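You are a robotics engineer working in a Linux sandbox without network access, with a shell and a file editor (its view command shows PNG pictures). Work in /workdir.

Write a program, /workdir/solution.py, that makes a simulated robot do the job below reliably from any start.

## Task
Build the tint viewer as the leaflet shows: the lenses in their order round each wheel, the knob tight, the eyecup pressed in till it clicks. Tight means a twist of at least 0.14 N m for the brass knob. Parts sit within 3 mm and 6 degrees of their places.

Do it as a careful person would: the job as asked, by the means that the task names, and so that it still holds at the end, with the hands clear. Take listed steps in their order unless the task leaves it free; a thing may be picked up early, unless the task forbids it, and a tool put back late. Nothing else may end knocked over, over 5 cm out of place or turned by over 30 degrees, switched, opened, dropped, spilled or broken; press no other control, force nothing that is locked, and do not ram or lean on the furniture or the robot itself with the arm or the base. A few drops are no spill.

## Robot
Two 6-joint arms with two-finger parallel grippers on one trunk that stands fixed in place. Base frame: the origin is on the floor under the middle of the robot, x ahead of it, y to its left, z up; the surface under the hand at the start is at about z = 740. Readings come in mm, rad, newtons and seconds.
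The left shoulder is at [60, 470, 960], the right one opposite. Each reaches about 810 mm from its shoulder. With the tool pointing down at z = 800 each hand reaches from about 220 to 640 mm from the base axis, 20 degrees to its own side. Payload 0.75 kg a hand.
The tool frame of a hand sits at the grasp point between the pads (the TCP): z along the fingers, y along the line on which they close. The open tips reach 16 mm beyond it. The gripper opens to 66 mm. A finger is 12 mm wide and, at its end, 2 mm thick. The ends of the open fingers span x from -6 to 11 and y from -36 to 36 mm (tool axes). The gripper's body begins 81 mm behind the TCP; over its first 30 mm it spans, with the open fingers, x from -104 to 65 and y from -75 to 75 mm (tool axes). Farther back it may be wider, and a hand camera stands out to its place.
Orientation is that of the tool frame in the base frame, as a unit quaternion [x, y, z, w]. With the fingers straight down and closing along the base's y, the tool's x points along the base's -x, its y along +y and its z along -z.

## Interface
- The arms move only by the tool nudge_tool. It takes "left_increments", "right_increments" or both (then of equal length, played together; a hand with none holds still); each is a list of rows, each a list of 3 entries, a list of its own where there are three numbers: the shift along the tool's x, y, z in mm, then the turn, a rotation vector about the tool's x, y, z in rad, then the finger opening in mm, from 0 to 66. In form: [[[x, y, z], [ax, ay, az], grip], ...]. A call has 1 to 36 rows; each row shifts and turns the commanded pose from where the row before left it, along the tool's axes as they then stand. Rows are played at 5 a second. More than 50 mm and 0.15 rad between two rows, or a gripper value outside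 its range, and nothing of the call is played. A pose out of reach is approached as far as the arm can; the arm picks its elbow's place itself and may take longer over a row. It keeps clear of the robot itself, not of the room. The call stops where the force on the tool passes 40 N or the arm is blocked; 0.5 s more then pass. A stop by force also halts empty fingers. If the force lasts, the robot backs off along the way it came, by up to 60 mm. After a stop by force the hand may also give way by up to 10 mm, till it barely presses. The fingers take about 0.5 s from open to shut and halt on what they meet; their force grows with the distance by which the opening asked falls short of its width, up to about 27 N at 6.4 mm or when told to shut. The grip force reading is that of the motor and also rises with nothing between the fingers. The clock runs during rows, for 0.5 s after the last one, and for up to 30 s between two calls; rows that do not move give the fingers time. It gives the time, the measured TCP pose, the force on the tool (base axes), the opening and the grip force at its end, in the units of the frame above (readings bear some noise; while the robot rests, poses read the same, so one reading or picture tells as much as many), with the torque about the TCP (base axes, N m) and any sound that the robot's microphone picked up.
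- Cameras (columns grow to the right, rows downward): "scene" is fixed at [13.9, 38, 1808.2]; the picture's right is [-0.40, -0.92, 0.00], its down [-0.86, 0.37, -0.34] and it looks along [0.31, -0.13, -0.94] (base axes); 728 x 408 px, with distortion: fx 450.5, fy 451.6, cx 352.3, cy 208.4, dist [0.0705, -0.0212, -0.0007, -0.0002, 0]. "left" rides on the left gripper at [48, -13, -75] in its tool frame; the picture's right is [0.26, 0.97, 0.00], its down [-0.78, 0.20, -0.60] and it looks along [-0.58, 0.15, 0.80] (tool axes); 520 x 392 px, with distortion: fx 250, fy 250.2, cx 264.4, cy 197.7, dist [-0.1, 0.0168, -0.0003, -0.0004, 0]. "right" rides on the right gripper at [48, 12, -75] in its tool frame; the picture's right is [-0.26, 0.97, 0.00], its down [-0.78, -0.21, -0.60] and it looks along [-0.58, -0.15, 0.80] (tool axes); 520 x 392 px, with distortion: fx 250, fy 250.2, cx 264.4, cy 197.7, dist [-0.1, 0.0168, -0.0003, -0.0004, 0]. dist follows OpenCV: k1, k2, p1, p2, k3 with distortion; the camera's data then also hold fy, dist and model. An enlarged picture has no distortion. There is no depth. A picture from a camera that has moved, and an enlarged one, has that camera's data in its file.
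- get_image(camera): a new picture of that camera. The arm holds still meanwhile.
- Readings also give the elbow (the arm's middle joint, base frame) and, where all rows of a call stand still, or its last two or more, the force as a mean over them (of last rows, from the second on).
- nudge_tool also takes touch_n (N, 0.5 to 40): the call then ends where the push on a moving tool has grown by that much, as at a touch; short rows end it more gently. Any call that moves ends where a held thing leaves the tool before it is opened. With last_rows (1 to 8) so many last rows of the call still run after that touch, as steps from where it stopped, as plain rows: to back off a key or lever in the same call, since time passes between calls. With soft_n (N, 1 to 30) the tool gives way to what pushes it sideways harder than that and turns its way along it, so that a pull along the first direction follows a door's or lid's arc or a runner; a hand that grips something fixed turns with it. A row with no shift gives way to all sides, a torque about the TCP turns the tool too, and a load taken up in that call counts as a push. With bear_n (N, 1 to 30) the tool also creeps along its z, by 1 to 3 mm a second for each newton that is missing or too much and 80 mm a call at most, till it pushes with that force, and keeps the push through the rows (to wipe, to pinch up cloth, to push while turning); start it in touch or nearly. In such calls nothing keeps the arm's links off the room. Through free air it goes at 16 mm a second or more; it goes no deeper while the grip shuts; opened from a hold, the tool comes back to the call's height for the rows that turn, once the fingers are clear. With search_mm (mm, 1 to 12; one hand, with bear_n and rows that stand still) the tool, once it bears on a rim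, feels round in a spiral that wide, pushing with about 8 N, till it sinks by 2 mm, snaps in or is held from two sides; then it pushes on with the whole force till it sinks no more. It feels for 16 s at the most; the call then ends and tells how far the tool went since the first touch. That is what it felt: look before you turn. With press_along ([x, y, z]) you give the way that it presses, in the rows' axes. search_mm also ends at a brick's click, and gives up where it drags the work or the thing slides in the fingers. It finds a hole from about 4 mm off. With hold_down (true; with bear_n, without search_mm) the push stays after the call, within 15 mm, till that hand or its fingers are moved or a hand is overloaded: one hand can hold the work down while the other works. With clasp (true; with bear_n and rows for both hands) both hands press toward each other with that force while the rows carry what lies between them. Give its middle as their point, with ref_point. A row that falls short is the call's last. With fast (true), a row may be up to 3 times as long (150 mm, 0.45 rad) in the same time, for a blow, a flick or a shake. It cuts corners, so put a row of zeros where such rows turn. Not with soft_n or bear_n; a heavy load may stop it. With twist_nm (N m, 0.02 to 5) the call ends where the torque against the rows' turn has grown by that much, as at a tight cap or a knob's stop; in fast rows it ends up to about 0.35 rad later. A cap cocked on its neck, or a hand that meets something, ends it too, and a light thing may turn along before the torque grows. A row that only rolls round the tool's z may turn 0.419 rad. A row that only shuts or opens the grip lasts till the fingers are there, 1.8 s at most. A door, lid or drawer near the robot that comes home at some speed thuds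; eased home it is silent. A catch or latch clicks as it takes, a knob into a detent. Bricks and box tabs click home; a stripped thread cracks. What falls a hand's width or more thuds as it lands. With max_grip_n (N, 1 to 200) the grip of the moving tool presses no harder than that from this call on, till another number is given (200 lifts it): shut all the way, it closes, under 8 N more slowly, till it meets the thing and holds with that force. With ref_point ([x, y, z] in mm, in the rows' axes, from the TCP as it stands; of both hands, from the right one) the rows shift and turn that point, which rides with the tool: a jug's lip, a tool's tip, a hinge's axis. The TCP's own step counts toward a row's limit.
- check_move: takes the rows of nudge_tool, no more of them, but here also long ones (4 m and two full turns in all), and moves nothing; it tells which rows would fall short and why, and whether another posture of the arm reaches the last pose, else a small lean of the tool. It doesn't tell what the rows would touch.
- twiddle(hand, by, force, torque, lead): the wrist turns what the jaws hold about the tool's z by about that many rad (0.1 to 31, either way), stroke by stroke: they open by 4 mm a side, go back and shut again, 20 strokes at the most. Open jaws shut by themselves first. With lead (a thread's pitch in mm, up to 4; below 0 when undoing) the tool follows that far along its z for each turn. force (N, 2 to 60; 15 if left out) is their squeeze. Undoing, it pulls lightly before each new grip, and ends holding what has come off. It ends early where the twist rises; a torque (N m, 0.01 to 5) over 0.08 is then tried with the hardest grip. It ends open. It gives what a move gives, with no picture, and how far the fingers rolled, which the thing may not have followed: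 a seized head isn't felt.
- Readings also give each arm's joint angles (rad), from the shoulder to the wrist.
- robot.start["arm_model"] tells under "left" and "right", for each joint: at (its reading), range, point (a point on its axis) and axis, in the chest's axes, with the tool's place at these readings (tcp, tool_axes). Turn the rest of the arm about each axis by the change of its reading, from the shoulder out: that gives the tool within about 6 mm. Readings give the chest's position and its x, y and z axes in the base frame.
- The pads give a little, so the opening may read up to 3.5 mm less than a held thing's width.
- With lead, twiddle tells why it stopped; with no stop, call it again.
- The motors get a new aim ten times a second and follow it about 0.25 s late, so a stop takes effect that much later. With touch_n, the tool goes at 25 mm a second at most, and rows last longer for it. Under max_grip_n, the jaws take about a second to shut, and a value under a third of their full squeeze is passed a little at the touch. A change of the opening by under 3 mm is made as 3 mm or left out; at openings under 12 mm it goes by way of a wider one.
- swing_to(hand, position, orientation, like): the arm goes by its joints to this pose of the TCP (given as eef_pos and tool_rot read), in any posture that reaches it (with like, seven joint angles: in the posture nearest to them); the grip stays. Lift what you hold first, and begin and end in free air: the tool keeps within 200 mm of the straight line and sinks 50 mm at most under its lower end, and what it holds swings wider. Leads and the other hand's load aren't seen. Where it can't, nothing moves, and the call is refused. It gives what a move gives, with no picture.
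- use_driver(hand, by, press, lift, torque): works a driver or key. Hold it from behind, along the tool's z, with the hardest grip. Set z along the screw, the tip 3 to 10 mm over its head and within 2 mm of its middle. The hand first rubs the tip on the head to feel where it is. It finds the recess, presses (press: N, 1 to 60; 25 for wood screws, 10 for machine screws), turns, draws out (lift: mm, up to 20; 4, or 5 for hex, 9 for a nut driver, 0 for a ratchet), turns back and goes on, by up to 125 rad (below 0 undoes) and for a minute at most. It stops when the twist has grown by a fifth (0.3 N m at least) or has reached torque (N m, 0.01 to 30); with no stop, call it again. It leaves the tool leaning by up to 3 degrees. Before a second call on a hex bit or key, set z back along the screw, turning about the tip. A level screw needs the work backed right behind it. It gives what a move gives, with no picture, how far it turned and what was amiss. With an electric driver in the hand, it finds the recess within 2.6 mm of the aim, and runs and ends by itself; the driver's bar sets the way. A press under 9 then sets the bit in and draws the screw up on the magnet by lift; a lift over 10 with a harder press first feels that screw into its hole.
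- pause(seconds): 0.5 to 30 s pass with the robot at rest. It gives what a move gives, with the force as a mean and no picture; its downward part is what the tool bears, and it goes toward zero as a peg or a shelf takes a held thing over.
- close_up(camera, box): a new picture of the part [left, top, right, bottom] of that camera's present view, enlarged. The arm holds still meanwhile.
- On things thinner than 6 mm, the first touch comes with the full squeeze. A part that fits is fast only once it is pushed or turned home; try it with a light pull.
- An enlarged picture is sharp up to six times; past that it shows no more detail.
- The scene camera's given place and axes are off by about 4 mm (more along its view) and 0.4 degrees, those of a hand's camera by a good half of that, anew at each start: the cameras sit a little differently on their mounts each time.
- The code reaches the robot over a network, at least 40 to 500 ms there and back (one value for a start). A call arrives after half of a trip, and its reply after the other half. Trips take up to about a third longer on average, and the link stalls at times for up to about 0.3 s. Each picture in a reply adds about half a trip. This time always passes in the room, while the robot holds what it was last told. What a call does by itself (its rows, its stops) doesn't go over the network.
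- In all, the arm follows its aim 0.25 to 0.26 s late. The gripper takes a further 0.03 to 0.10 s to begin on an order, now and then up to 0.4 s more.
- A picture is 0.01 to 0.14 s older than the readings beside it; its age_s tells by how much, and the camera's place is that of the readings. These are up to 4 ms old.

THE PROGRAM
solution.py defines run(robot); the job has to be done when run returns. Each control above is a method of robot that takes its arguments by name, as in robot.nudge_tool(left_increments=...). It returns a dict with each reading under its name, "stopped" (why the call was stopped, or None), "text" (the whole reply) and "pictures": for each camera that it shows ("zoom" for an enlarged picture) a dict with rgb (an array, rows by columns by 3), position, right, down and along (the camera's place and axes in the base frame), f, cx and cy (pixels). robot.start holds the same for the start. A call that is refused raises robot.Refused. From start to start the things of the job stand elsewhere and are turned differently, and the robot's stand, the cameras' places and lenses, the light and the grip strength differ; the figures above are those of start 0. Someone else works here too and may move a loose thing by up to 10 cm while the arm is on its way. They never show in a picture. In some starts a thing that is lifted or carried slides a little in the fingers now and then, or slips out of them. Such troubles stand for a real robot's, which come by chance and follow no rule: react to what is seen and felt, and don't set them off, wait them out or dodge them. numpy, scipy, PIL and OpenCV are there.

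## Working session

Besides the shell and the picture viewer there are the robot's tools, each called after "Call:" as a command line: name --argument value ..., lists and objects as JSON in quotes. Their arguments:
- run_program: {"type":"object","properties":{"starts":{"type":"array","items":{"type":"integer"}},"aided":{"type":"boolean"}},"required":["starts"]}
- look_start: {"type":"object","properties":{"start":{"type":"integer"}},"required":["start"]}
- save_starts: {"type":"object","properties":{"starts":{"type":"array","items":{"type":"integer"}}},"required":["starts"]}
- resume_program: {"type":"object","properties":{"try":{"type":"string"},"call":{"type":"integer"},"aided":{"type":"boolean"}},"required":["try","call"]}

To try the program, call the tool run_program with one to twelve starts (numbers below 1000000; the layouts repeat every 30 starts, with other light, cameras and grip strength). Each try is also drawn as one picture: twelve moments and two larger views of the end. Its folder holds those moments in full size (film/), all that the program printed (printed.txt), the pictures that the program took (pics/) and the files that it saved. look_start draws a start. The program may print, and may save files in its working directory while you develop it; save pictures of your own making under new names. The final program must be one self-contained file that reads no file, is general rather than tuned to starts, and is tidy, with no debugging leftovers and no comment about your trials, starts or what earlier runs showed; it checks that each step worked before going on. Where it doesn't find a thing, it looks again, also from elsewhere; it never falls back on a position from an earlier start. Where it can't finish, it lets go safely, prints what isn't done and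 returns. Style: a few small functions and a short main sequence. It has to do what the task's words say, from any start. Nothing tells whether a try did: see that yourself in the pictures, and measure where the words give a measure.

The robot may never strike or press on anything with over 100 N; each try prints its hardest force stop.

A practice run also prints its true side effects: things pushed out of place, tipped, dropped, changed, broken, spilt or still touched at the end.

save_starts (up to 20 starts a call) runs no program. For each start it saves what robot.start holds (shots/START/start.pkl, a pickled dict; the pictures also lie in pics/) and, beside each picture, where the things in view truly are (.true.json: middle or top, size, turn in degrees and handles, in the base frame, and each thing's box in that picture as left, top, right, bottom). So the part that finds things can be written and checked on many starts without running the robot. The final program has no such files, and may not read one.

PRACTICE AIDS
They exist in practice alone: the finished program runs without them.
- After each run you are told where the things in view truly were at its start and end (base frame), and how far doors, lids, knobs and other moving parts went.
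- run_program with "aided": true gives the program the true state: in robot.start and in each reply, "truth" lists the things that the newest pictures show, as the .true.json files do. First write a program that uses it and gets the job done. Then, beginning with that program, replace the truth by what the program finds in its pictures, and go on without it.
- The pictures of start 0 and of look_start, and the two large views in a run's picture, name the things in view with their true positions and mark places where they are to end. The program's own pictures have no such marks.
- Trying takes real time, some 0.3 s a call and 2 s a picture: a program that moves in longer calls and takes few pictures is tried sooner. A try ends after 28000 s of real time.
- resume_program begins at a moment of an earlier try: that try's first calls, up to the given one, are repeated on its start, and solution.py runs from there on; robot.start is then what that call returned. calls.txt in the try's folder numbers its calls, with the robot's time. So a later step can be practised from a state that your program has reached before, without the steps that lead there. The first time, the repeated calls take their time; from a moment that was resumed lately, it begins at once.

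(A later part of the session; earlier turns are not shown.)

```bash
cd /workdir && cat src/f_bench.py src/g_plan.py
```

```text
# ---------------------------------------------------------------- what is where

STOCK = {WHEEL: 2, BRIDGE: 1, EYECUP: 1, LENS: 12, KNOB: 1, SPACER: 3}
STANDS = {BRIDGE: 10, SPACER: 6}       # these parts lie on stands of this height in the trays
COLOURS = {"green": (97, 183, 98), "brown": (153, 105, 76), "grey": (185, 177, 165), "red": (245, 86, 81),
           "orange": (240, 159, 91), "yellow": (250, 245, 125), "pink": (253, 200, 222), "purple": (152, 99, 188),
           "black": (86, 80, 72), "blue": (82, 115, 205), "teal": (73, 200, 180), "cream": (238, 236, 220)}
CRUISE = 878.0                         # the height at which the fingers' ends pass over everything
OVERVIEW = [(-20, 0, 0), (0, -100, 0.5), (-60, 80, -0.6), (-60, -190, 0), (60, 0, 1), (60, -190, -0.6)]
COMPASS = polar(1, np.arange(120) * np.pi / 60)


class Part:
    """A thing that lies loose, or rides on a parent: another part or an arm."""

    def __init__(self, shape, T, colour=None, viewer=None, fallen=False):
        self.shape, self.local, self.origin, self.parent = shape, T, T, None
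        self.colour, self.viewer, self.fallen, self.name = colour, viewer, fallen, None

    def pose(self):
        return self.local if self.parent is None else self.parent.pose() @ self.local

    def middle(self):
        return moved(self.pose(), self.shape.middle)

    def put(self, T, parent=None):
        self.parent, self.local = parent, T if parent is None else inv(parent.pose()) @ T


def extent(shape, T):
    """How far a part's footprint reaches in each direction of the compass."""
    return (moved(T, shape.skin)[:, :2] @ COMPASS).max(0)


def apart(a, b):
    """The gap between two footprints."""
    return (-a - np.roll(b, len(b) // 2)).max(-1)


def raised(T, height):
    return frame((0, 0, height)) @ T


def within_reach(arm, T):
    """T, drawn in toward the arm as far as its reach demands."""
    while arm.stretch(T) > 596:
        T = upright(*polar(-2, arm.bearing(moved(T, WRIST))), 0) @ T
    return T


def cruising(arm, T):
    """The pose above T at which the tool may travel."""
    return within_reach(arm, raised(T, max(0, CRUISE - moved(T, TIP)[2])))


def park(arm):
    if norm(difference(arm.pose(), parking(arm))[:3]) > 40:
        arm.go(cruising(arm, arm.pose()), parking(arm))


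class Bench:
    """The arms and all that is known about the things before them."""

    def __init__(self, arms):
        self.arms, self.parts, self.stands, self.trays = arms, [], [], []
        self.calibration = self.base = self.top = None        # `top`: the base, or the last wheel on it
        self.lost, self.blocked = [], []                      # where parts went missing; tool poses that did not work
        self.shaken = False

    def set_up(self):
        """Calibrates the arms, and finds the base, the wheels and the trays."""
        self.calibration, base, wheels = calibrate(self.arms)
        self.base = self.top = Part(BASE, base)
        self.parts = [self.base] + [Part(WHEEL, T) for T in wheels]
        self.trays = [self.find_tray(arm, T) for arm, T in zip(self.arms, wheels)]

    def front(self):
        """Where the table's top safely begins, a little before the trays."""
        return min(T[0, 3] for T in self.trays) - 200

    def things(self, *but):
        return [(p.shape, p.pose()) for p in self.parts if p not in but]

    def family(self, part):
        """A part and all that rides on it."""
        return [part] + [kin for p in self.parts if p.parent is part for kin in self.family(p)]

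    def whole(self, part, shapes=tuple(STOCK)):
        """One shape for a part and those things of these shapes that ride on it."""
        kin = [p for p in self.family(part) if p is part or p.shape in shapes]
        return joined([(p.shape, inv(part.pose()) @ p.pose()) for p in kin])

    def loose(self, shape):
        return [p for p in self.parts if p.shape is shape and not isinstance(p.parent, Part)]

    def held(self, arm):
        return next((p for p in self.parts if p.parent is arm), None)

    def other(self, arm):
        return self.arms[1 - self.arms.index(arm)]

    def nearest(self, point):
        return min(self.arms, key=lambda arm: norm(point[:2] - arm.shoulder[:2]))

    def forget(self, part):
        self.parts.remove(part)
        self.lost.append(part.middle())

    def obstacles(self, part, T):
        """Points on all that stands near a pose and might be in the way of fingers that hold the part there."""
        own = part.shape.skin[part.shape.skin[:, 2] > 40]
        things = self.things(part) + self.stands + [(TRAY, tray) for tray in self.trays]
        points = np.vstack([moved(T, own)] + [moved(pose, shape.skin) for shape, pose in things])
        return points[(norm(points[:, :2] - T[:2, 3], axis=1) < 220) & (points[:, 2] > moved(T, part.shape.skin)[:, 2].min() - 6)]

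    def lowest(self, arm, part, T):
        """The lowest pose over T at which a held part and the hand stay well clear of everything."""
        points, own = self.obstacles(part, T @ part.local), moved(T @ part.local, part.shape.skin)
        under = points[norm(points[:, :2] - own[:, :2].mean(0), axis=1) < part.shape.radius + 12, 2]
        T = raised(T, under.max(initial=FLOOR) + 14 - own[:, 2].min())
        while clearance(T, part.shape.width + 10, points) < 8:
            T = raised(T, 8)
        return T

    def low_way(self, arm, part, T):
        """Poses by which a held part gets to T no higher than need be, so that it would not fall far."""
        n = int(max(norm(difference(T, arm.pose())[:2]) / 60, 1)) + 1
        path = arm.pose(np.linspace(arm.q, arm.need(T), 3 * n + 1))
        heights = [self.lowest(arm, part, raised(P, -100))[2, 3] for P in path]
        way = [raised(P, max(heights[max(k - 3, 0):k + 4]) - P[2, 3]) for k, P in enumerate(path) if k % 3 == 0]
        return [within_reach(arm, P) for P in way]

    def travel(self, arm, T):
        """Takes one hand over everything to a pose, with the other one out of its way."""
        park(self.other(arm))
        start, part, way = arm.pose(), self.held(arm), []
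        if norm(difference(T, start)[:2]) > 20:
            way = self.low_way(arm, part, T) if part else [cruising(arm, start), cruising(arm, T)]
            way = way[int(way[0][2, 3] < start[2, 3] + 8):len(way) - int(way[-1][2, 3] < T[2, 3] + 8)]
        arm.go(*way, T, pace=30 if part else 40, learn=0.3)

    def watch(self, arm, point, distance, turn=0.0, lean=0.15):
        """Points an empty hand's camera at a point, turned by about so much from the arm's own direction."""
        poses = [reachable(arm, functools.partial(arm.vantage, point, distance, arm.bearing(point) + turn + more), lean)
                 for more in (0, 0.7, -0.7, 1.4, -1.4)]
        arm.opening = 66.0
        self.travel(arm, next((T for T in poses if arm.joints(T) is not None), within_reach(arm, poses[0])))

    def find_tray(self, arm, wheel):
        guess = upright(*wheel[:2, 3] - (75, 49 * np.sign(arm.shoulder[1])), TABLE)
        for facing in (0, 0.7, -0.7):
            self.watch(arm, guess[:3, 3], 400, facing - arm.bearing(guess[:3, 3]), -0.1)
            T, quality = arm.look().locate(TRAY, guess, 110, spins(np.arange(-0.2, 0.21, 0.04)), others=self.things())
            if quality > 0.45:
                return upright(*T[:2, 3], TABLE, heading(T))
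        raise Unfinished("a tray is nowhere to be seen")

    def sight(self, arm, part):
        """Measures a part that is about where it should be, and tells whether it is."""
        if part is self.top:
            return self.sight_work(arm)
        view = arm.look(part.middle(), part.shape.radius + 13)
        turns = UNTURNED if part.shape.repeat == ROUND else WAVERING
        T, quality = view.measure(part.shape, part.pose(), 12, turns, self.things(*self.family(part)))
        if quality > 0.5:
            part.put(T, part.parent)
        return quality > 0.5

    def sight_work(self, arm):
        """Measures where the assembly is by its top part, then how the base is turned under it."""
        base, top = self.base, self.top
        view = arm.look(top.middle(), 125)
        T, quality = view.locate(self.whole(top), top.pose(), 12, WAVERING, UPRIGHT, self.things(*self.family(top)))
        if quality < 0.45:
            return False
        base.put(frame(T[:3, 3] - top.pose()[:3, 3]) @ base.pose())
        if top is not base:
            others = self.things(base, *(p for p in self.family(base) if p.shape is BRIDGE))
            turns = spins(np.arange(-0.2, 0.21, 0.025))
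            under, quality = view.locate(self.whole(base, [BRIDGE]), base.pose(), 1, turns, PINNED, others)
            if quality > 0.45:
                base.put(upright(*base.pose()[:3, 3], heading(under)))
        top.put(upright(*T[:3, 3], heading(T)), top.parent)
        self.shaken = False
        return True

    def find_work(self, arm):
        """Finds the assembly with an empty hand, also if someone has moved it."""
        point = self.top.pose()[:3, 3]
        for shift in [None, *AROUND]:
            if shift is not None:
                self.watch(arm, point + (*shift, 0), 400, lean=0.0)
                T, quality = arm.look().spot(self.whole(self.base), self.base.pose(), 130)
                if quality < 0.4:
                    continue
                self.base.put(upright(*T[:2, 3], PLATE, heading(T)))
            self.watch(arm, self.top.pose()[:3, 3], 270, lean=0.0)
            if self.sight_work(arm):
                return
        raise Unfinished("the base is nowhere to be seen")

    def missing(self):
        return [shape for shape, count in STOCK.items() if sum(p.shape is shape for p in self.parts) < count]

    def is_new(self, shape, T):
        return all(norm(moved(T, shape.middle) - p.middle()) > 14 for p in self.parts if p.shape is shape)

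    def confirm(self, arm, shape, T):
        """Tells whether a part shows in the same pose from another side too."""
        point = moved(T, shape.middle)
        for turn in (0.8, -0.8):
            self.watch(arm, point, 240, turn)
            again, quality = arm.look(point, shape.radius + 14).measure(shape, T, 9, others=self.things())
            if quality > 0.52:
                return norm(moved(again, shape.middle) - point) < 9
        return False

    def inspect(self, arm, shape, guess, fallen):
        """Takes a close, slanting look at what may be a part; notes it if it is one, and tells so."""
        point = moved(guess, shape.middle)
        self.watch(arm, point, 240)
        view = arm.look(point, shape.radius + (22 if fallen else 14))
        T, quality = view.measure(shape, guess, 14, shape.yaws(), self.things())
        if fallen and quality < 0.85:
            level = upright(*point, heading(T)) @ frame(-shape.middle)
            tumbled = view.measure(shape, level, 20, shape.tumbles(), self.things())
            T, quality = tumbled if tumbled[1] > quality + 0.03 else (T, quality)
        if quality < 0.52 or moved(T, shape.skin)[:, 2].min() < TABLE - 8 or not self.is_new(shape, T):
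            return False
        if (fallen or quality < 0.75) and not self.confirm(arm, shape, T):
            return False
        self.parts.append(Part(shape, T, view.colour(shape, T), arm, fallen))
        if shape in STANDS and not fallen:
            self.stands.append((shape, raised(T, -STANDS[shape])))
        return True

    def guesses(self, view, point, fallen):
        """The (shape, pose) pairs of what may be missing parts in a picture of this point, likeliest first."""
        view.ignore(self.things() + [(TRAY, T) for T in self.trays])
        view.confine(self.front(), self.front() + 390, TABLE)
        guesses = []
        for shape in self.missing():
            if fallen:
                peaks = view.search(shape, frame(point), 135, shape.tumbles(), spacing=2 + shape.radius / 20)
            else:
                peaks = view.search(shape, raised(frame(point), STANDS.get(shape, 0)), 220, shape.yaws(), spacing=4)
            guesses += [(score, shape, T) for score, T in peaks if score > (0.3 if fallen else 0.4)]
        return [guess[1:] for guess in sorted(guesses, key=lambda guess: -guess[0])]

    def scan(self, point, turn, fallen):
        """Searches one picture for the parts that are missing, and inspects the likeliest places."""
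        arm, seen, misses = self.nearest(point), [], 0
        self.watch(arm, point, 370, turn, 0.0)
        view = arm.look(point, 110) if fallen else arm.look()
        for shape, T in self.guesses(view, point, fallen):
            middle = moved(T, shape.middle)[:2]
            fresh = all(norm(middle - place) > reach or kind not in (shape, None) for kind, place, reach in seen)
            if fresh and misses < 3 and shape in self.missing() and self.is_new(shape, T):
                found = self.inspect(arm, shape, T if fallen else view.fit(shape, T)[0], fallen)
                seen.append((None if found else shape, middle, shape.radius + 8))
                misses += not found

    def viewpoints(self):
        """Where to look and how: wide over the trays, or closely where a part was lost; then closely everywhere."""
        middle = np.mean([T[1, 3] for T in self.trays])
        near = [np.r_[lost[:2], FLOOR] for lost in self.lost] + [self.top.pose()[:3, 3] + (0, 0, 12)]
        grid = [np.r_[self.front() + x, middle + y, FLOOR] for x in (90, 270) for y in range(-380, 381, 190)]
        if self.lost:
            near, grid = (sorted(points, key=lambda point: norm(point - self.lost[0])) for points in (near, grid))
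            yield from ((point, turn, True) for turn in (0, 0.9, -0.9) for point in near)
        else:
            for x, y, turn in OVERVIEW:
                yield from ((T[:3, 3] + (x, y * s, FLOOR - TABLE), turn * s, False) for T, s in zip(self.trays, (1, -1)))
        yield from ((point, turn, True) for turn in (0.4, -0.6) for point in grid)

    def review_lenses(self):
        """Checks that no lens has been moved and so been counted twice."""
        for lens in sorted(self.loose(LENS), key=lambda lens: lens.middle()[1]):
            arm = self.nearest(lens.middle())
            self.watch(arm, lens.middle(), 240)
            if not self.sight(arm, lens):
                self.forget(lens)

    def survey(self):
        """Looks from one place after the other until all parts are known."""
        for point, turn, fallen in self.viewpoints():
            if self.missing():
                self.scan(point, turn, fallen)
        if self.missing():
            raise Unfinished("a part is nowhere to be seen")
        self.lost = []
        if any(lens.name is None for lens in self.loose(LENS)):
            self.review_lenses()
            if self.missing():
                raise Mishap("a lens has been moved")
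            self.name_lenses()

    def name_lenses(self):
        """Gives each lens the name of its colour, allowing for the two cameras' casts."""
        lenses, names = [p for p in self.parts if p.shape is LENS], np.array(list(COLOURS))
        miss = np.array([p.colour for p in lenses])[:, None] - np.log(np.array(list(COLOURS.values())) + 8)
        named = np.array([names == p.name for p in lenses])
        for _ in range(3):
            rows, columns = linear_sum_assignment((miss ** 2).sum(2) - 99 * named)
            for same in ([p.viewer is arm for p in lenses] for arm in self.arms):
                miss[same] -= np.median(miss[rows, columns][same], 0) if sum(same) > 2 else 0
        for lens, name in zip(lenses, names[columns]):
            lens.name = name

    def find(self, shape, seat, name):
        """A loose part of this kind: the one in a hand, else one that has fallen, else the nearest to its seat."""
        if shape in self.missing():
            self.inspect(self.nearest(seat[:3, 3]), shape, seat, fallen=True)
        self.survey()
        parts = [p for p in self.loose(shape) if p.name == name]
        return min(parts, key=lambda p: (p.parent is None, not p.fallen, norm(p.middle() - seat[:3, 3])))


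# ---------------------------------------------------------------- planning

LEANS = (0, 0.07, 0.14, 0.21, 0.3, 0.4, 0.5, 0.6, 0.7, 0.8, 0.9)
ANY_LEAN = np.arange(-12, 12) * np.pi / 12
STOPOVER = 3.0                         # the cost of setting a part down on the way, in the units of `efforts`


class Seat(Part):
    """A place for a part, on a parent or on the bench, and how deep the part slides down to it."""

    def __init__(self, parent, local, depth=0.0):
        self.parent, self.local, self.depth = parent, local, depth


def turns(shape):
    """The turns about its own axis that a part may have in the fingers."""
    return np.array([upright(0, 0, 0, yaw) for yaw in np.arange(0, 2 * np.pi, np.pi if shape is BRIDGE else np.pi / 12)])


def grips(shape, leans=LEANS):
    """The ways to hold a part, as tool poses in its frame: a row for each place and lean, a column for each turn."""
    heights = (shape.hold, shape.hold + 4.3, min(2 * shape.middle[2] - 2.5, shape.hold + 10))
    return np.array([turns(shape) @ hand_pose((x + np.clip(8 * np.sin(lean), -4, 4), 0,
                                               np.interp(abs(lean), (0, 1, np.pi), heights)), 0, lean)
                     for x in ((0, -36, 36) if shape is BRIDGE else (0,)) for lean in leans])


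def strain(arm, tools, twist=1.3):
    """How awkward these poses are for an arm's joints; infinite if it is stretched out or its wrist may lock."""
    q, stretch = abs(arm.posture(tools)), arm.stretch(tools)
    cost = 0.4 * (q[..., 3] + q[..., 5]) + 6 * np.maximum(0.6 - q[..., 4], 0) + np.maximum(stretch - 560, 0) / 30
    easy = (q < (2.7, 1.15, 3, twist, 2.05, 2.7)).all(-1) & (q[..., 4] > 0.3)
    return np.where(easy & (220 < stretch) & (stretch < 588), cost, np.inf)


def efforts(bench, part, T, holds, rise):
    """For each arm and hold, how awkward it is to hold the part at T and up to `rise` above it."""
    points, tools, gap = bench.obstacles(part, T), T @ holds, part.shape.width + 12
    corners, lean = np.vstack(gripper_bodies(gap)), np.arccos(-tools[..., 2, 2].clip(-1, 1))
    lowest = (tools[..., 2, :3] @ corners.T + 0.1 * corners[:, 2]).min(-1) + tools[..., 2, 3]
    off_middle = norm((holds[..., :3, :3] @ TIP + holds[..., :3, 3])[..., :2], axis=-1)
    cost = np.where(lowest > moved(T, part.shape.skin)[:, 2].min() - 3, 3 * lean + 10 * lean ** 2 + off_middle / 30, np.inf)
    cost += sum(10 * (abs((tools - blocked) * (40, 40, 40, 1)).max((-1, -2)) < 14) for blocked in bench.blocked)
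    costs = np.array([cost + np.maximum(strain(arm, tools), strain(arm, raised(tools, rise))) for arm in bench.arms])
    for row, column in zip(*np.nonzero(np.isfinite(costs).any(0))):
        costs[:, row, column] += max(5 - clearance(tools[row, column], gap, points), 0) ** 2 / 4
    return costs


def seating(bench, part, seat, holds):
    """The efforts at a seat; in a leaning hand, a part tends to jam on a long way down."""
    jamming = 0.6 * seat.depth * np.maximum(np.arccos(-holds[..., 2, 2].clip(-1, 1)) - 0.3, 0)
    return efforts(bench, part, seat.pose(), holds, seat.depth + 20) + np.minimum(jamming, 12)


def leg(shape, taking, leaving):
    """The cheapest way from one place to another in one grip: its cost, and (arm, row, column there, column here)."""
    n = taking.shape[-1]
    alike = (np.arange(n)[:, None] - np.arange(n)) * shape.repeat % n == 0
    total = np.where(alike, taking[..., None] + leaving[..., None, :], np.inf)
    choice = np.unravel_index(total.argmin(), total.shape)
    return total[choice], choice


def free_spots(bench, part):
    """Seats on the table and in the trays where a part can be set down; a big one may go back to where it lay."""
    taken = [extent(*thing) for thing in bench.things(part) + bench.stands]
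    trays = np.array([extent(TRAY, T) for T in bench.trays])
    yaws = np.arange(0, 2 * np.pi, np.pi / 4) if part.shape is BRIDGE else [0.0]
    if part.shape.repeat < ROUND and not part.fallen:
        yield Seat(None, part.origin)
    for x, y, yaw in itertools.product(bench.front() + np.arange(70, 330, 35), np.arange(-350, 351, 35), yaws):
        own = extent(part.shape, upright(x, y, 0, yaw))
        if min(apart(own, other) for other in taken) > 12:
            if (trays - own).min(1).max() > 14:
                yield Seat(None, upright(x, y, FLOOR, yaw))
            elif (trays.max(0) - own).min() > 0 and min(apart(own, tray) for tray in trays) > 8:
                yield Seat(None, upright(x, y, TABLE, yaw))


def route(bench, part, seat):
    """How a part best gets on toward its seat: the arm, its hold, and where it goes next; None if there is no way."""
    shape = part.shape
    holds = fresh = grips(shape)
    if part.parent in bench.arms:
        holds = (turns(shape) @ inv(part.local))[None]
        taking = np.full((2, *holds.shape[:2]), np.inf)
        taking[bench.arms.index(part.parent), 0, 0] = 0
    else:
        taking = efforts(bench, part, part.pose(), holds, 55)
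    best, choice, stop = *leg(shape, taking, seating(bench, part, seat, holds)), seat
    if best > 8 and np.isfinite(taking).any():
        onward = seating(bench, part, seat, fresh)
        for spot in free_spots(bench, part):
            there = efforts(bench, part, spot.pose(), fresh, 55)
            cost, first = leg(shape, taking, there if holds is fresh else efforts(bench, part, spot.pose(), holds, 55))
            cost += STOPOVER + leg(shape, there, onward)[0]
            if cost < best:
                best, choice, stop = cost, first, spot
    if best > 60:
        return None
    arm, row, start, end = choice
    turn = holds[row, end] @ inv(holds[row, start])
    return bench.arms[arm], holds[row, start], Seat(stop.parent, stop.local @ turn, stop.depth)


def best_hold(bench, part, holds, rise, *poses):
    """The arm and the hold that suit these poses of a part best."""
    costs = sum(efforts(bench, part, T, holds, rise) for T in poses)
    index, row, column = np.unravel_index(costs.argmin(), costs.shape)
    if costs.min() == np.inf:
        raise Mishap("neither hand can get at it")
    return bench.arms[index], holds[row, column]


def resting_place(bench, arm, part):
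    """The tool's pose that sets a held part down on the handiest free spot, as level as the hand can hold it."""
    attitudes = [hand_pose((0, 0, 0), 0, lean) @ part.local for lean in np.arange(-0.7, 0.95, 0.05)]
    for slanted in sorted(attitudes, key=lambda T: -abs(T[2, 2]) - 0.2 * T[2, 2])[::2]:
        points = moved(slanted, part.shape.skin)
        slanted = frame(-np.r_[moved(slanted, part.shape.middle)[:2], points[:, 2].min()]) @ slanted
        holds = (inv(slanted) @ turns(part.shape) @ slanted @ inv(part.local))[None]
        poses = [spot.pose() @ slanted for spot in free_spots(bench, part)]
        costs = np.array([efforts(bench, part, T, holds, 40)[bench.arms.index(arm), 0] for T in poses])
        if costs.min(initial=np.inf) < 30:
            spot, turn = np.unravel_index(costs.argmin(), costs.shape)
            return poses[spot] @ holds[0, turn]
    raise Mishap("there is no place to set it down")


def meeting(bench, part, giver, taker):
    """A part's pose in the air with its top toward the taker, and the taker's hold, across the giver's fingers."""
    poses = frame((bench.front() + 110, 0, 980), (np.pi / 2 * np.sign(giver.shoulder[1]), 0, 0)) @ turns(part.shape)
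    across = np.arctan2(part.local[1, 1], part.local[1, 0])
    holds = np.array([hand_pose((0, 0, part.shape.hold), across + turn) for turn in (0, np.pi)])
    costs = strain(giver, poses @ inv(part.local), 2.8)[:, None] + strain(taker, poses[:, None] @ holds, 2.8)
    row, column = np.unravel_index(costs.argmin(), costs.shape)
    return poses[row], holds[column]


def work_place(bench):
    """The shift along the table that brings the base best within both arms' reach."""
    T = bench.base.pose()
    shifts = np.array(list(itertools.product(np.arange(-200, 41, 5.0), np.arange(-130, 131, 5.0))))
    own, along = extent(BASE, T), shifts @ COMPASS
    allowed = shifts[:, 0] > min(bench.front() - moved(T, BASE.skin)[:, 0].min(), -1)
    for shape, pose in [(TRAY, tray) for tray in bench.trays] + bench.things(*bench.family(bench.base)):
        other = extent(shape, pose)
        allowed &= apart(own + np.maximum(along, 0), other) > min(10, apart(own, other) - 1)
    near, far = np.sort([norm(T[:2, 3] + shifts - arm.shoulder[:2], axis=1) for arm in bench.arms], 0)
    cost = np.maximum(far, 560) + 3 * np.maximum(near - 530, 0) + 0.2 * norm(shifts, axis=1)
    return shifts[np.where(allowed, cost, np.inf).argmin()]
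```

```bash
cd /workdir && cat src/h_handle.py src/i_main.py
```

```text
# ---------------------------------------------------------------- handling

STUD = 80.0                            # the height of the axle's end over the base
TIGHT = 0.14                           # N m


def close_on(bench, arm, part, hold, back):
    """Shuts the fingers on a part, after a look from nearby and one more from the place itself."""
    def look():
        if not bench.sight(arm, part):
            if part.parent is None and part is not bench.top:
                bench.forget(part)
            raise Mishap("it is not where it was")

    look()
    T = part.pose() @ hold
    arm.glide(frame(10 * back) @ T)
    arm.glide(T, 6)
    arm.settle(T)
    look()
    if norm(difference(part.pose() @ hold, arm.pose())[:3]) > 4:
        bench.blocked.append(T)
        raise Mishap("the fingers did not get round it")
    arm.grip(0)
    if abs(arm.gap + 1 - part.shape.width) > 3:
        raise Mishap("the fingers did not get hold of it")
    part.put(part.pose(), arm)


def grasp(bench, arm, part, hold):
    arm.opening = min(part.shape.width + 14, 66.0)
    bench.travel(arm, raised(part.pose() @ hold, 55 if part.shape is not BASE else 80))
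    close_on(bench, arm, part, hold, np.array([0, 0, 1]))


def withdraw(bench, arm):
    """Straight up: with care as long as the fingers, or what they hold, are among other things."""
    start, part, rise = arm.pose(), bench.held(arm), 16
    if part and norm(difference(part.pose(), bench.base.pose())[:2]) < (70 if part.shape is BRIDGE else 14):
        rise = max(PLATE + STUD + 6 - part.pose()[2, 3], rise)
    if moved(start, TIP)[2] < CRUISE - 15:
        arm.glide(within_reach(arm, raised(start, rise)))
        if not part:
            arm.go(within_reach(arm, raised(start, 50)))
    if not arm.synced:
        arm.sync()


def check_hold(bench, arm, part):
    """Measures how the part sits in the fingers, where it may have slid or swung; tells whether it shows there."""
    view, fits = arm.look(part.middle(), part.shape.radius + 15), []
    for swing in sorted(np.arange(-10, 11) * min(0.12, 4 / part.shape.radius), key=abs):
        guess = arm.pose() @ frame(TIP, (0, swing, 0)) @ frame(-TIP) @ part.local
        T, quality = view.measure(part.shape, guess, 9, others=bench.things(part))
        fits.append((quality - 0.2 * abs(swing), quality, T))
        if fits[-1][0] > 0.68:
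            break
    _, quality, T = max(fits, key=lambda fit: fit[0])
    if quality > 0.55:
        part.put(T, arm)
    return quality > 0.55


def wriggle(arm, T, radius):
    """Circles round a pose, pressing a little."""
    circle = [stepped(T, np.r_[polar(radius, a), -radius, 0, 0, 0.006 * radius * np.sin(2 * a)])
              for a in np.arange(0, 7, 0.9)]
    arm.go(*circle, T, pace=10, learn=0)


def lower(arm, T, depth):
    """Brings the tool down to T from `depth` above it, or until the part is so far on that it slides home alone."""
    height = depth + 3
    arm.glide(raised(T, height))
    arm.settle(raised(T, height), 1)
    while height > -1.5:
        height = max(height - (6 if height > depth - 24 else 12), -1.5)
        arm.go(raised(T, height), pace=10, learn=0.1)
        for radius in (1.5, 2.5, 3.5, None):
            left = arm.pose()[2, 3] - T[2, 3]
            if left < max(height, 0) + 2.7 or depth == 0:
                break
            if left < depth - 17 and radius != 1.5:
                return arm.go(raised(T, left), pace=10, learn=0)
            if radius is None:
                raise Mishap("it does not go down")
            wriggle(arm, raised(T, height), radius)


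def release(bench, arm, part, parent):
    arm.grip(min(part.shape.width + 9, 66))
    part.put(part.pose(), parent)
    withdraw(bench, arm)


def adopt(bench, part, seat):
    """Counts a part as fitted if it lies level at its seat's height, and tells so; the base may have slid with it."""
    T, goal = part.pose(), seat.pose()
    miss, turn = difference(T, goal), wrapped(heading(T) - heading(goal), 2 * np.pi / part.shape.repeat)
    if norm(miss[:2]) > 11 or abs(miss[2]) > 3 or tilt(T) > 0.09 or (part.shape is BRIDGE and abs(turn) > 0.2):
        return False
    part.put(goal @ upright(0, 0, 0, turn if part.shape is WHEEL else 0), seat.parent)
    if norm(miss[:2]) > 3:
        bench.base.put(upright(*miss[:2], 0) @ bench.base.pose())
    return True


def check_placed(bench, arm, part, T):
    part.put(T)
    if not bench.sight(arm, part):
        bench.forget(part)
        raise Mishap("it does not show in its place")


def put_aside(bench, arm, part):
    """Sets a held part down gently; it has to be looked for again, as it may settle some other way."""
    T = resting_place(bench, arm, part)
    bench.travel(arm, raised(T, 25))
    arm.glide(T, 8)
    release(bench, arm, part, None)
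    bench.forget(part)


def hand_over(bench, part):
    """Passes a part that is held from below to the other hand, which takes it from its top."""
    giver, taker = part.parent, bench.other(part.parent)
    T, hold = meeting(bench, part, giver, taker)
    park(taker)
    giver.go(within_reach(giver, raised(giver.pose(), T[2, 3] - 40 - part.middle()[2])), T @ inv(part.local), pace=30)
    try:
        check_hold(bench, giver, part)
        taker.opening = part.shape.width + 14.0
        T = part.pose() @ hold
        taker.go(T @ frame((0, 0, -120)), T @ frame((0, 0, -55)))
        close_on(bench, taker, part, hold, -T[:3, 2])
    finally:
        free = bench.other(part.parent)
        free.grip(part.shape.width + 12)
        free.glide(free.pose() @ frame((0, 0, -50)))
        free.go(free.pose() @ frame((0, 0, -50)), parking(free))
        part.parent.go(parking(part.parent), pace=30)


def set_right(bench, part):
    """Gets a part that has fallen over, or has swung in the fingers, into a hold from its top."""
    if part.parent is None:
        arm, hold = best_hold(bench, part, grips(part.shape, ANY_LEAN), 55, part.pose())
        grasp(bench, arm, part, hold)
        withdraw(bench, arm)
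    if part.local[2, 2] > 0.6 and part.shape.repeat == ROUND:
        return hand_over(bench, part)
    put_aside(bench, part.parent, part)
    raise Mishap("it had to be set down again")


def approach(bench, arm, part, seat):
    """Brings a held part over its seat and measures both; gives the tool's pose that would seat it."""
    def hover(height=16):
        bench.travel(arm, within_reach(arm, raised(seat.pose() @ inv(part.local), seat.depth + height)))

    planned = part.local
    hover()
    if not check_hold(bench, arm, part):
        hover(60)
        if not check_hold(bench, arm, part):
            put_aside(bench, arm, part)
            raise Mishap("it does not show in the fingers")
    if tilt(inv(planned) @ part.local) > 0.1:
        raise Mishap("it has swung in the fingers")
    hidden = part.shape is WHEEL and not bench.shaken       # a wheel may hide the base, which has just been seen
    if seat.parent and not bench.sight_work(arm) and not hidden:
        expected = seat.pose()
        bench.find_work(bench.other(arm))
        if norm(difference(seat.pose(), expected)[:2]) > 15:
            raise Mishap("the base has been moved")
        hover()
        bench.sight_work(arm)
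    return seat.pose() @ inv(part.local)


def deliver(bench, part, seat):
    """Takes a part to its seat, by way of stopovers if no single grip does for both ends."""
    for _ in range(6):
        if part.parent is None and adopt(bench, part, seat):
            return part
        plan = route(bench, part, seat)
        if plan is None:
            set_right(bench, part)
            continue
        arm, hold, stop = plan
        if part.parent is None:
            grasp(bench, arm, part, hold)
            withdraw(bench, arm)
        lower(arm, approach(bench, arm, part, stop), stop.depth)
        release(bench, arm, part, None)
        check_placed(bench, arm, part, stop.pose())
    raise Mishap("it does not get into its seat")


def hover_over_work(bench, part, holds, opening):
    """Brings the best suited hand over a part of the assembly; gives its arm and its hold."""
    arm, hold = best_hold(bench, part, holds, 30, part.pose())
    arm.opening = opening
    bench.travel(arm, raised(part.pose() @ hold, 30))
    if not bench.sight_work(arm):
        bench.find_work(arm)
        raise Mishap("the base has moved")
    return arm, hold


def tighten(arm, friction):
    """Turns on in small steps with the hardest grip; tells whether the twist is safely over the one asked for."""
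    arm.grip(0)
    twists, most = [0.0] * 2, 0.0
    while len(twists) < 12 and most < TIGHT + 0.07:
        arm.roll(arm.rolled() + 0.05)
        twists.append(arm.twist)
        most = max(most, np.mean(twists[-3:]) - friction)
    return most > TIGHT + 0.02


def screw_home(bench, knob, seat):
    """Runs the knob down its thread stroke by stroke, and tightens it."""
    arm, hold = hover_over_work(bench, knob, (turns(KNOB) @ hand_pose((-TIP[0], 0, KNOB.hold), 0))[None], 42.0)
    idling = [0.04]                               # the twist that the wrist reads while the knob runs freely
    for _ in range(12):
        arm.roll(-2.6)
        if not bench.sight(arm, knob):
            raise Mishap("it does not show on the axle")
        T = upright(*knob.pose()[:3, 3], heading(arm.pose() @ inv(hold))) @ hold
        arm.glide(T)
        arm.settle(T, 2)
        arm.grip(0, 18)
        tight = arm.roll(2.5, 0.25, twist_nm=0.08) and tighten(arm, np.clip(np.median(idling), 0, 0.08))
        idling.append(arm.twist)
        arm.grip(42)
        if tight:
            withdraw(bench, arm)
            check_placed(bench, arm, knob, seat.pose())
            if adopt(bench, knob, seat):
                return
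            raise Mishap("it is tight before it is down")
    raise Mishap("it does not get tight")


def press_home(bench, cup):
    """Presses on the eyecup's rim with the fingers' ends, harder and harder until it clicks."""
    if any(arm.clicked for arm in bench.arms):
        return
    holds = [turns(EYECUP) @ hand_pose((min(40 * lean, 4), 0, 28 + 5 * lean), 0, lean) for lean in LEANS[:5]]
    arm, hold = hover_over_work(bench, cup, np.array(holds), 33.0)
    T = cup.pose() @ hold
    arm.glide(raised(T, 5))
    arm.settle(raised(T, 5))
    arm.go(raised(T, -2), pace=10, learn=0)
    q = arm.q
    for force in (6, 11, 16, 20, 24, 27, 30, 33, 36):
        clicked = arm.clicked
        arm.push(q, force)
        if clicked or arm.force[2] > 35:
            break
    arm.push(arm.q, 0)
    withdraw(bench, arm)
    if not arm.clicked:
        raise Mishap("it does not click")


def slide(bench, goal):
    """Moves the assembly's top part to the goal without lifting it."""
    part, parent, holds = bench.top, bench.top.parent, grips(bench.top.shape)
    step = inv(part.pose()) @ goal
    if norm(step[:2, 3]) > 1:                     # the jaws push it squarely, so that it cannot slide out of them
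        holds = holds[:, abs(holds[0, :, :2, 1] @ step[:2, 3]) > 0.8 * norm(step[:2, 3])]
    arm, hold = best_hold(bench, part, holds, 80 if part is bench.base else 55, part.pose(), goal)
    grasp(bench, arm, part, hold)
    bias, T = arm.bias.copy(), part.pose() @ step @ inv(part.local)
    try:
        arm.glide(T, 12, learn=0.55)
        arm.settle(T, within=6, learn=0.55)
    finally:
        arm.bias = bias
        arm.go(arm.pose(), pace=10, learn=0)
        release(bench, arm, part, parent)


def recover(bench):
    """After a mishap: notes what has left the fingers, and takes the hands up."""
    bench.shaken = True
    for arm in bench.arms:
        arm.read(arm.robot.pause(seconds=0.5))
        part = bench.held(arm)
        if part is not None and abs(arm.gap + 1 - part.shape.width) > 4:
            bench.forget(part)
        if bench.held(arm) is None and arm.opening == 0:
            arm.grip(min(arm.gap + 10, 66))
        arm.bias[:], arm.synced = 0, False
        withdraw(bench, arm)


# ---------------------------------------------------------------- the job

# The leaflet's order, anticlockwise from above, beginning at the post.
LOWER = ("green", "brown", "grey", "red", "orange", "yellow")
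UPPER = ("pink", "purple", "black", "blue", "teal", "cream")


def persist(bench, what, step, *arguments):
    """Does a step, and tries it again after a mishap."""
    trouble = None
    for _ in range(7):
        try:
            if trouble is not None:
                recover(bench)
            return step(bench, *arguments)
        except Mishap as mishap:
            trouble = mishap
            print(f"{what}: {mishap}")
    raise Unfinished(f"{what}: {trouble}")


def draw_base_near(bench):
    """Draws the base to where both arms reach all of it."""
    for _ in range(2):
        if norm(work_place(bench)) > 20:
            slide(bench, upright(*work_place(bench), 0) @ bench.base.pose())
            bench.find_work(bench.nearest(bench.base.middle()))


def prepare_base(bench):
    """Brings the bare base within reach, and calibrates both arms on it where it then stands."""
    bench.find_work(bench.nearest(bench.base.middle()))
    draw_base_near(bench)
    mark = len(bench.calibration.marks)
    bench.calibration.marks.append(upright(*bench.base.pose()[:2, 3], PLATE, heading(bench.base.pose())))
    for arm in bench.arms:
        bench.travel(arm, cruising(arm, arm.pose()))
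        mark = circle_mark(arm, bench.calibration, BASE, mark, [(250, 0.6, 0), (250, -0.6, 0.2)])
    bench.base.put(bench.calibration.marks[mark])


def fit(bench, shape, seat, name=None):
    return deliver(bench, bench.find(shape, seat.pose(), name), seat)


def square_up(bench):
    """Keeps the assembly within reach, and turns its top wheel until the first lens is in line with the post."""
    draw_base_near(bench)
    wheel = bench.top
    for _ in range(4):
        bench.find_work(bench.nearest(wheel.middle()))
        if wheel is bench.base or abs(heading(wheel.local)) < 0.03:
            return
        slide(bench, wheel.pose() @ upright(0, 0, 0, -heading(wheel.local)))
    raise Mishap("the wheel does not stay in line")


def on_axle(bench, height, x=0.0):
    return Seat(bench.base, upright(x, 0, height), STUD - height)


def add_spacer(bench, height):
    persist(bench, "spacer", fit, SPACER, on_axle(bench, height))
    persist(bench, "squaring up", square_up)


def add_wheel(bench, height, colours):
    wheel = bench.top = persist(bench, "wheel", fit, WHEEL, on_axle(bench, height))
    for colour, place in zip(colours, SEATS):
        persist(bench, colour + " lens", fit, LENS, Seat(wheel, upright(*place, 0), 6), colour)


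def build(bench):
    persist(bench, "calibration", Bench.set_up)
    persist(bench, "parts", Bench.survey)
    persist(bench, "base", prepare_base)
    add_spacer(bench, 1)
    add_wheel(bench, 9, LOWER)
    add_spacer(bench, 27)
    add_wheel(bench, 35, UPPER)
    add_spacer(bench, 53)
    bridge = persist(bench, "bridge", fit, BRIDGE, on_axle(bench, 61, 54))
    knob = persist(bench, "knob", fit, KNOB, Seat(bridge, upright(-54, 0, 13.5), 6))
    persist(bench, "tightening the knob", screw_home, knob, Seat(bridge, upright(-54, 0, 6)))
    for arm in bench.arms:
        arm.clicked = False
    cup = persist(bench, "eyecup", fit, EYECUP, Seat(bridge, upright(0, 0, 2), 5))
    persist(bench, "pressing the eyecup in", press_home, cup)


def clear_hands(bench):
    """Sets down what a hand still holds, and takes both hands away."""
    for arm in bench.arms:
        try:
            if bench.held(arm):
                put_aside(bench, arm, bench.held(arm))
        except Mishap as mishap:
            print(f"setting a part down: {mishap}")
        try:
            arm.grip(min(arm.gap + 10, 66))
            arm.glide(cruising(arm, arm.pose()), 30)
            arm.go(parking(arm))
        except Mishap as mishap:
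            print(f"clearing the hands: {mishap}")


def run(robot):
    bench = Bench([Arm(robot, side) for side in ("left", "right")])
    try:
        build(bench)
        print("The tint viewer is built.")
    except (Unfinished, robot.Refused) as trouble:
        print(f"The tint viewer is not finished, from this step on: {trouble}")
    clear_hands(bench)
```

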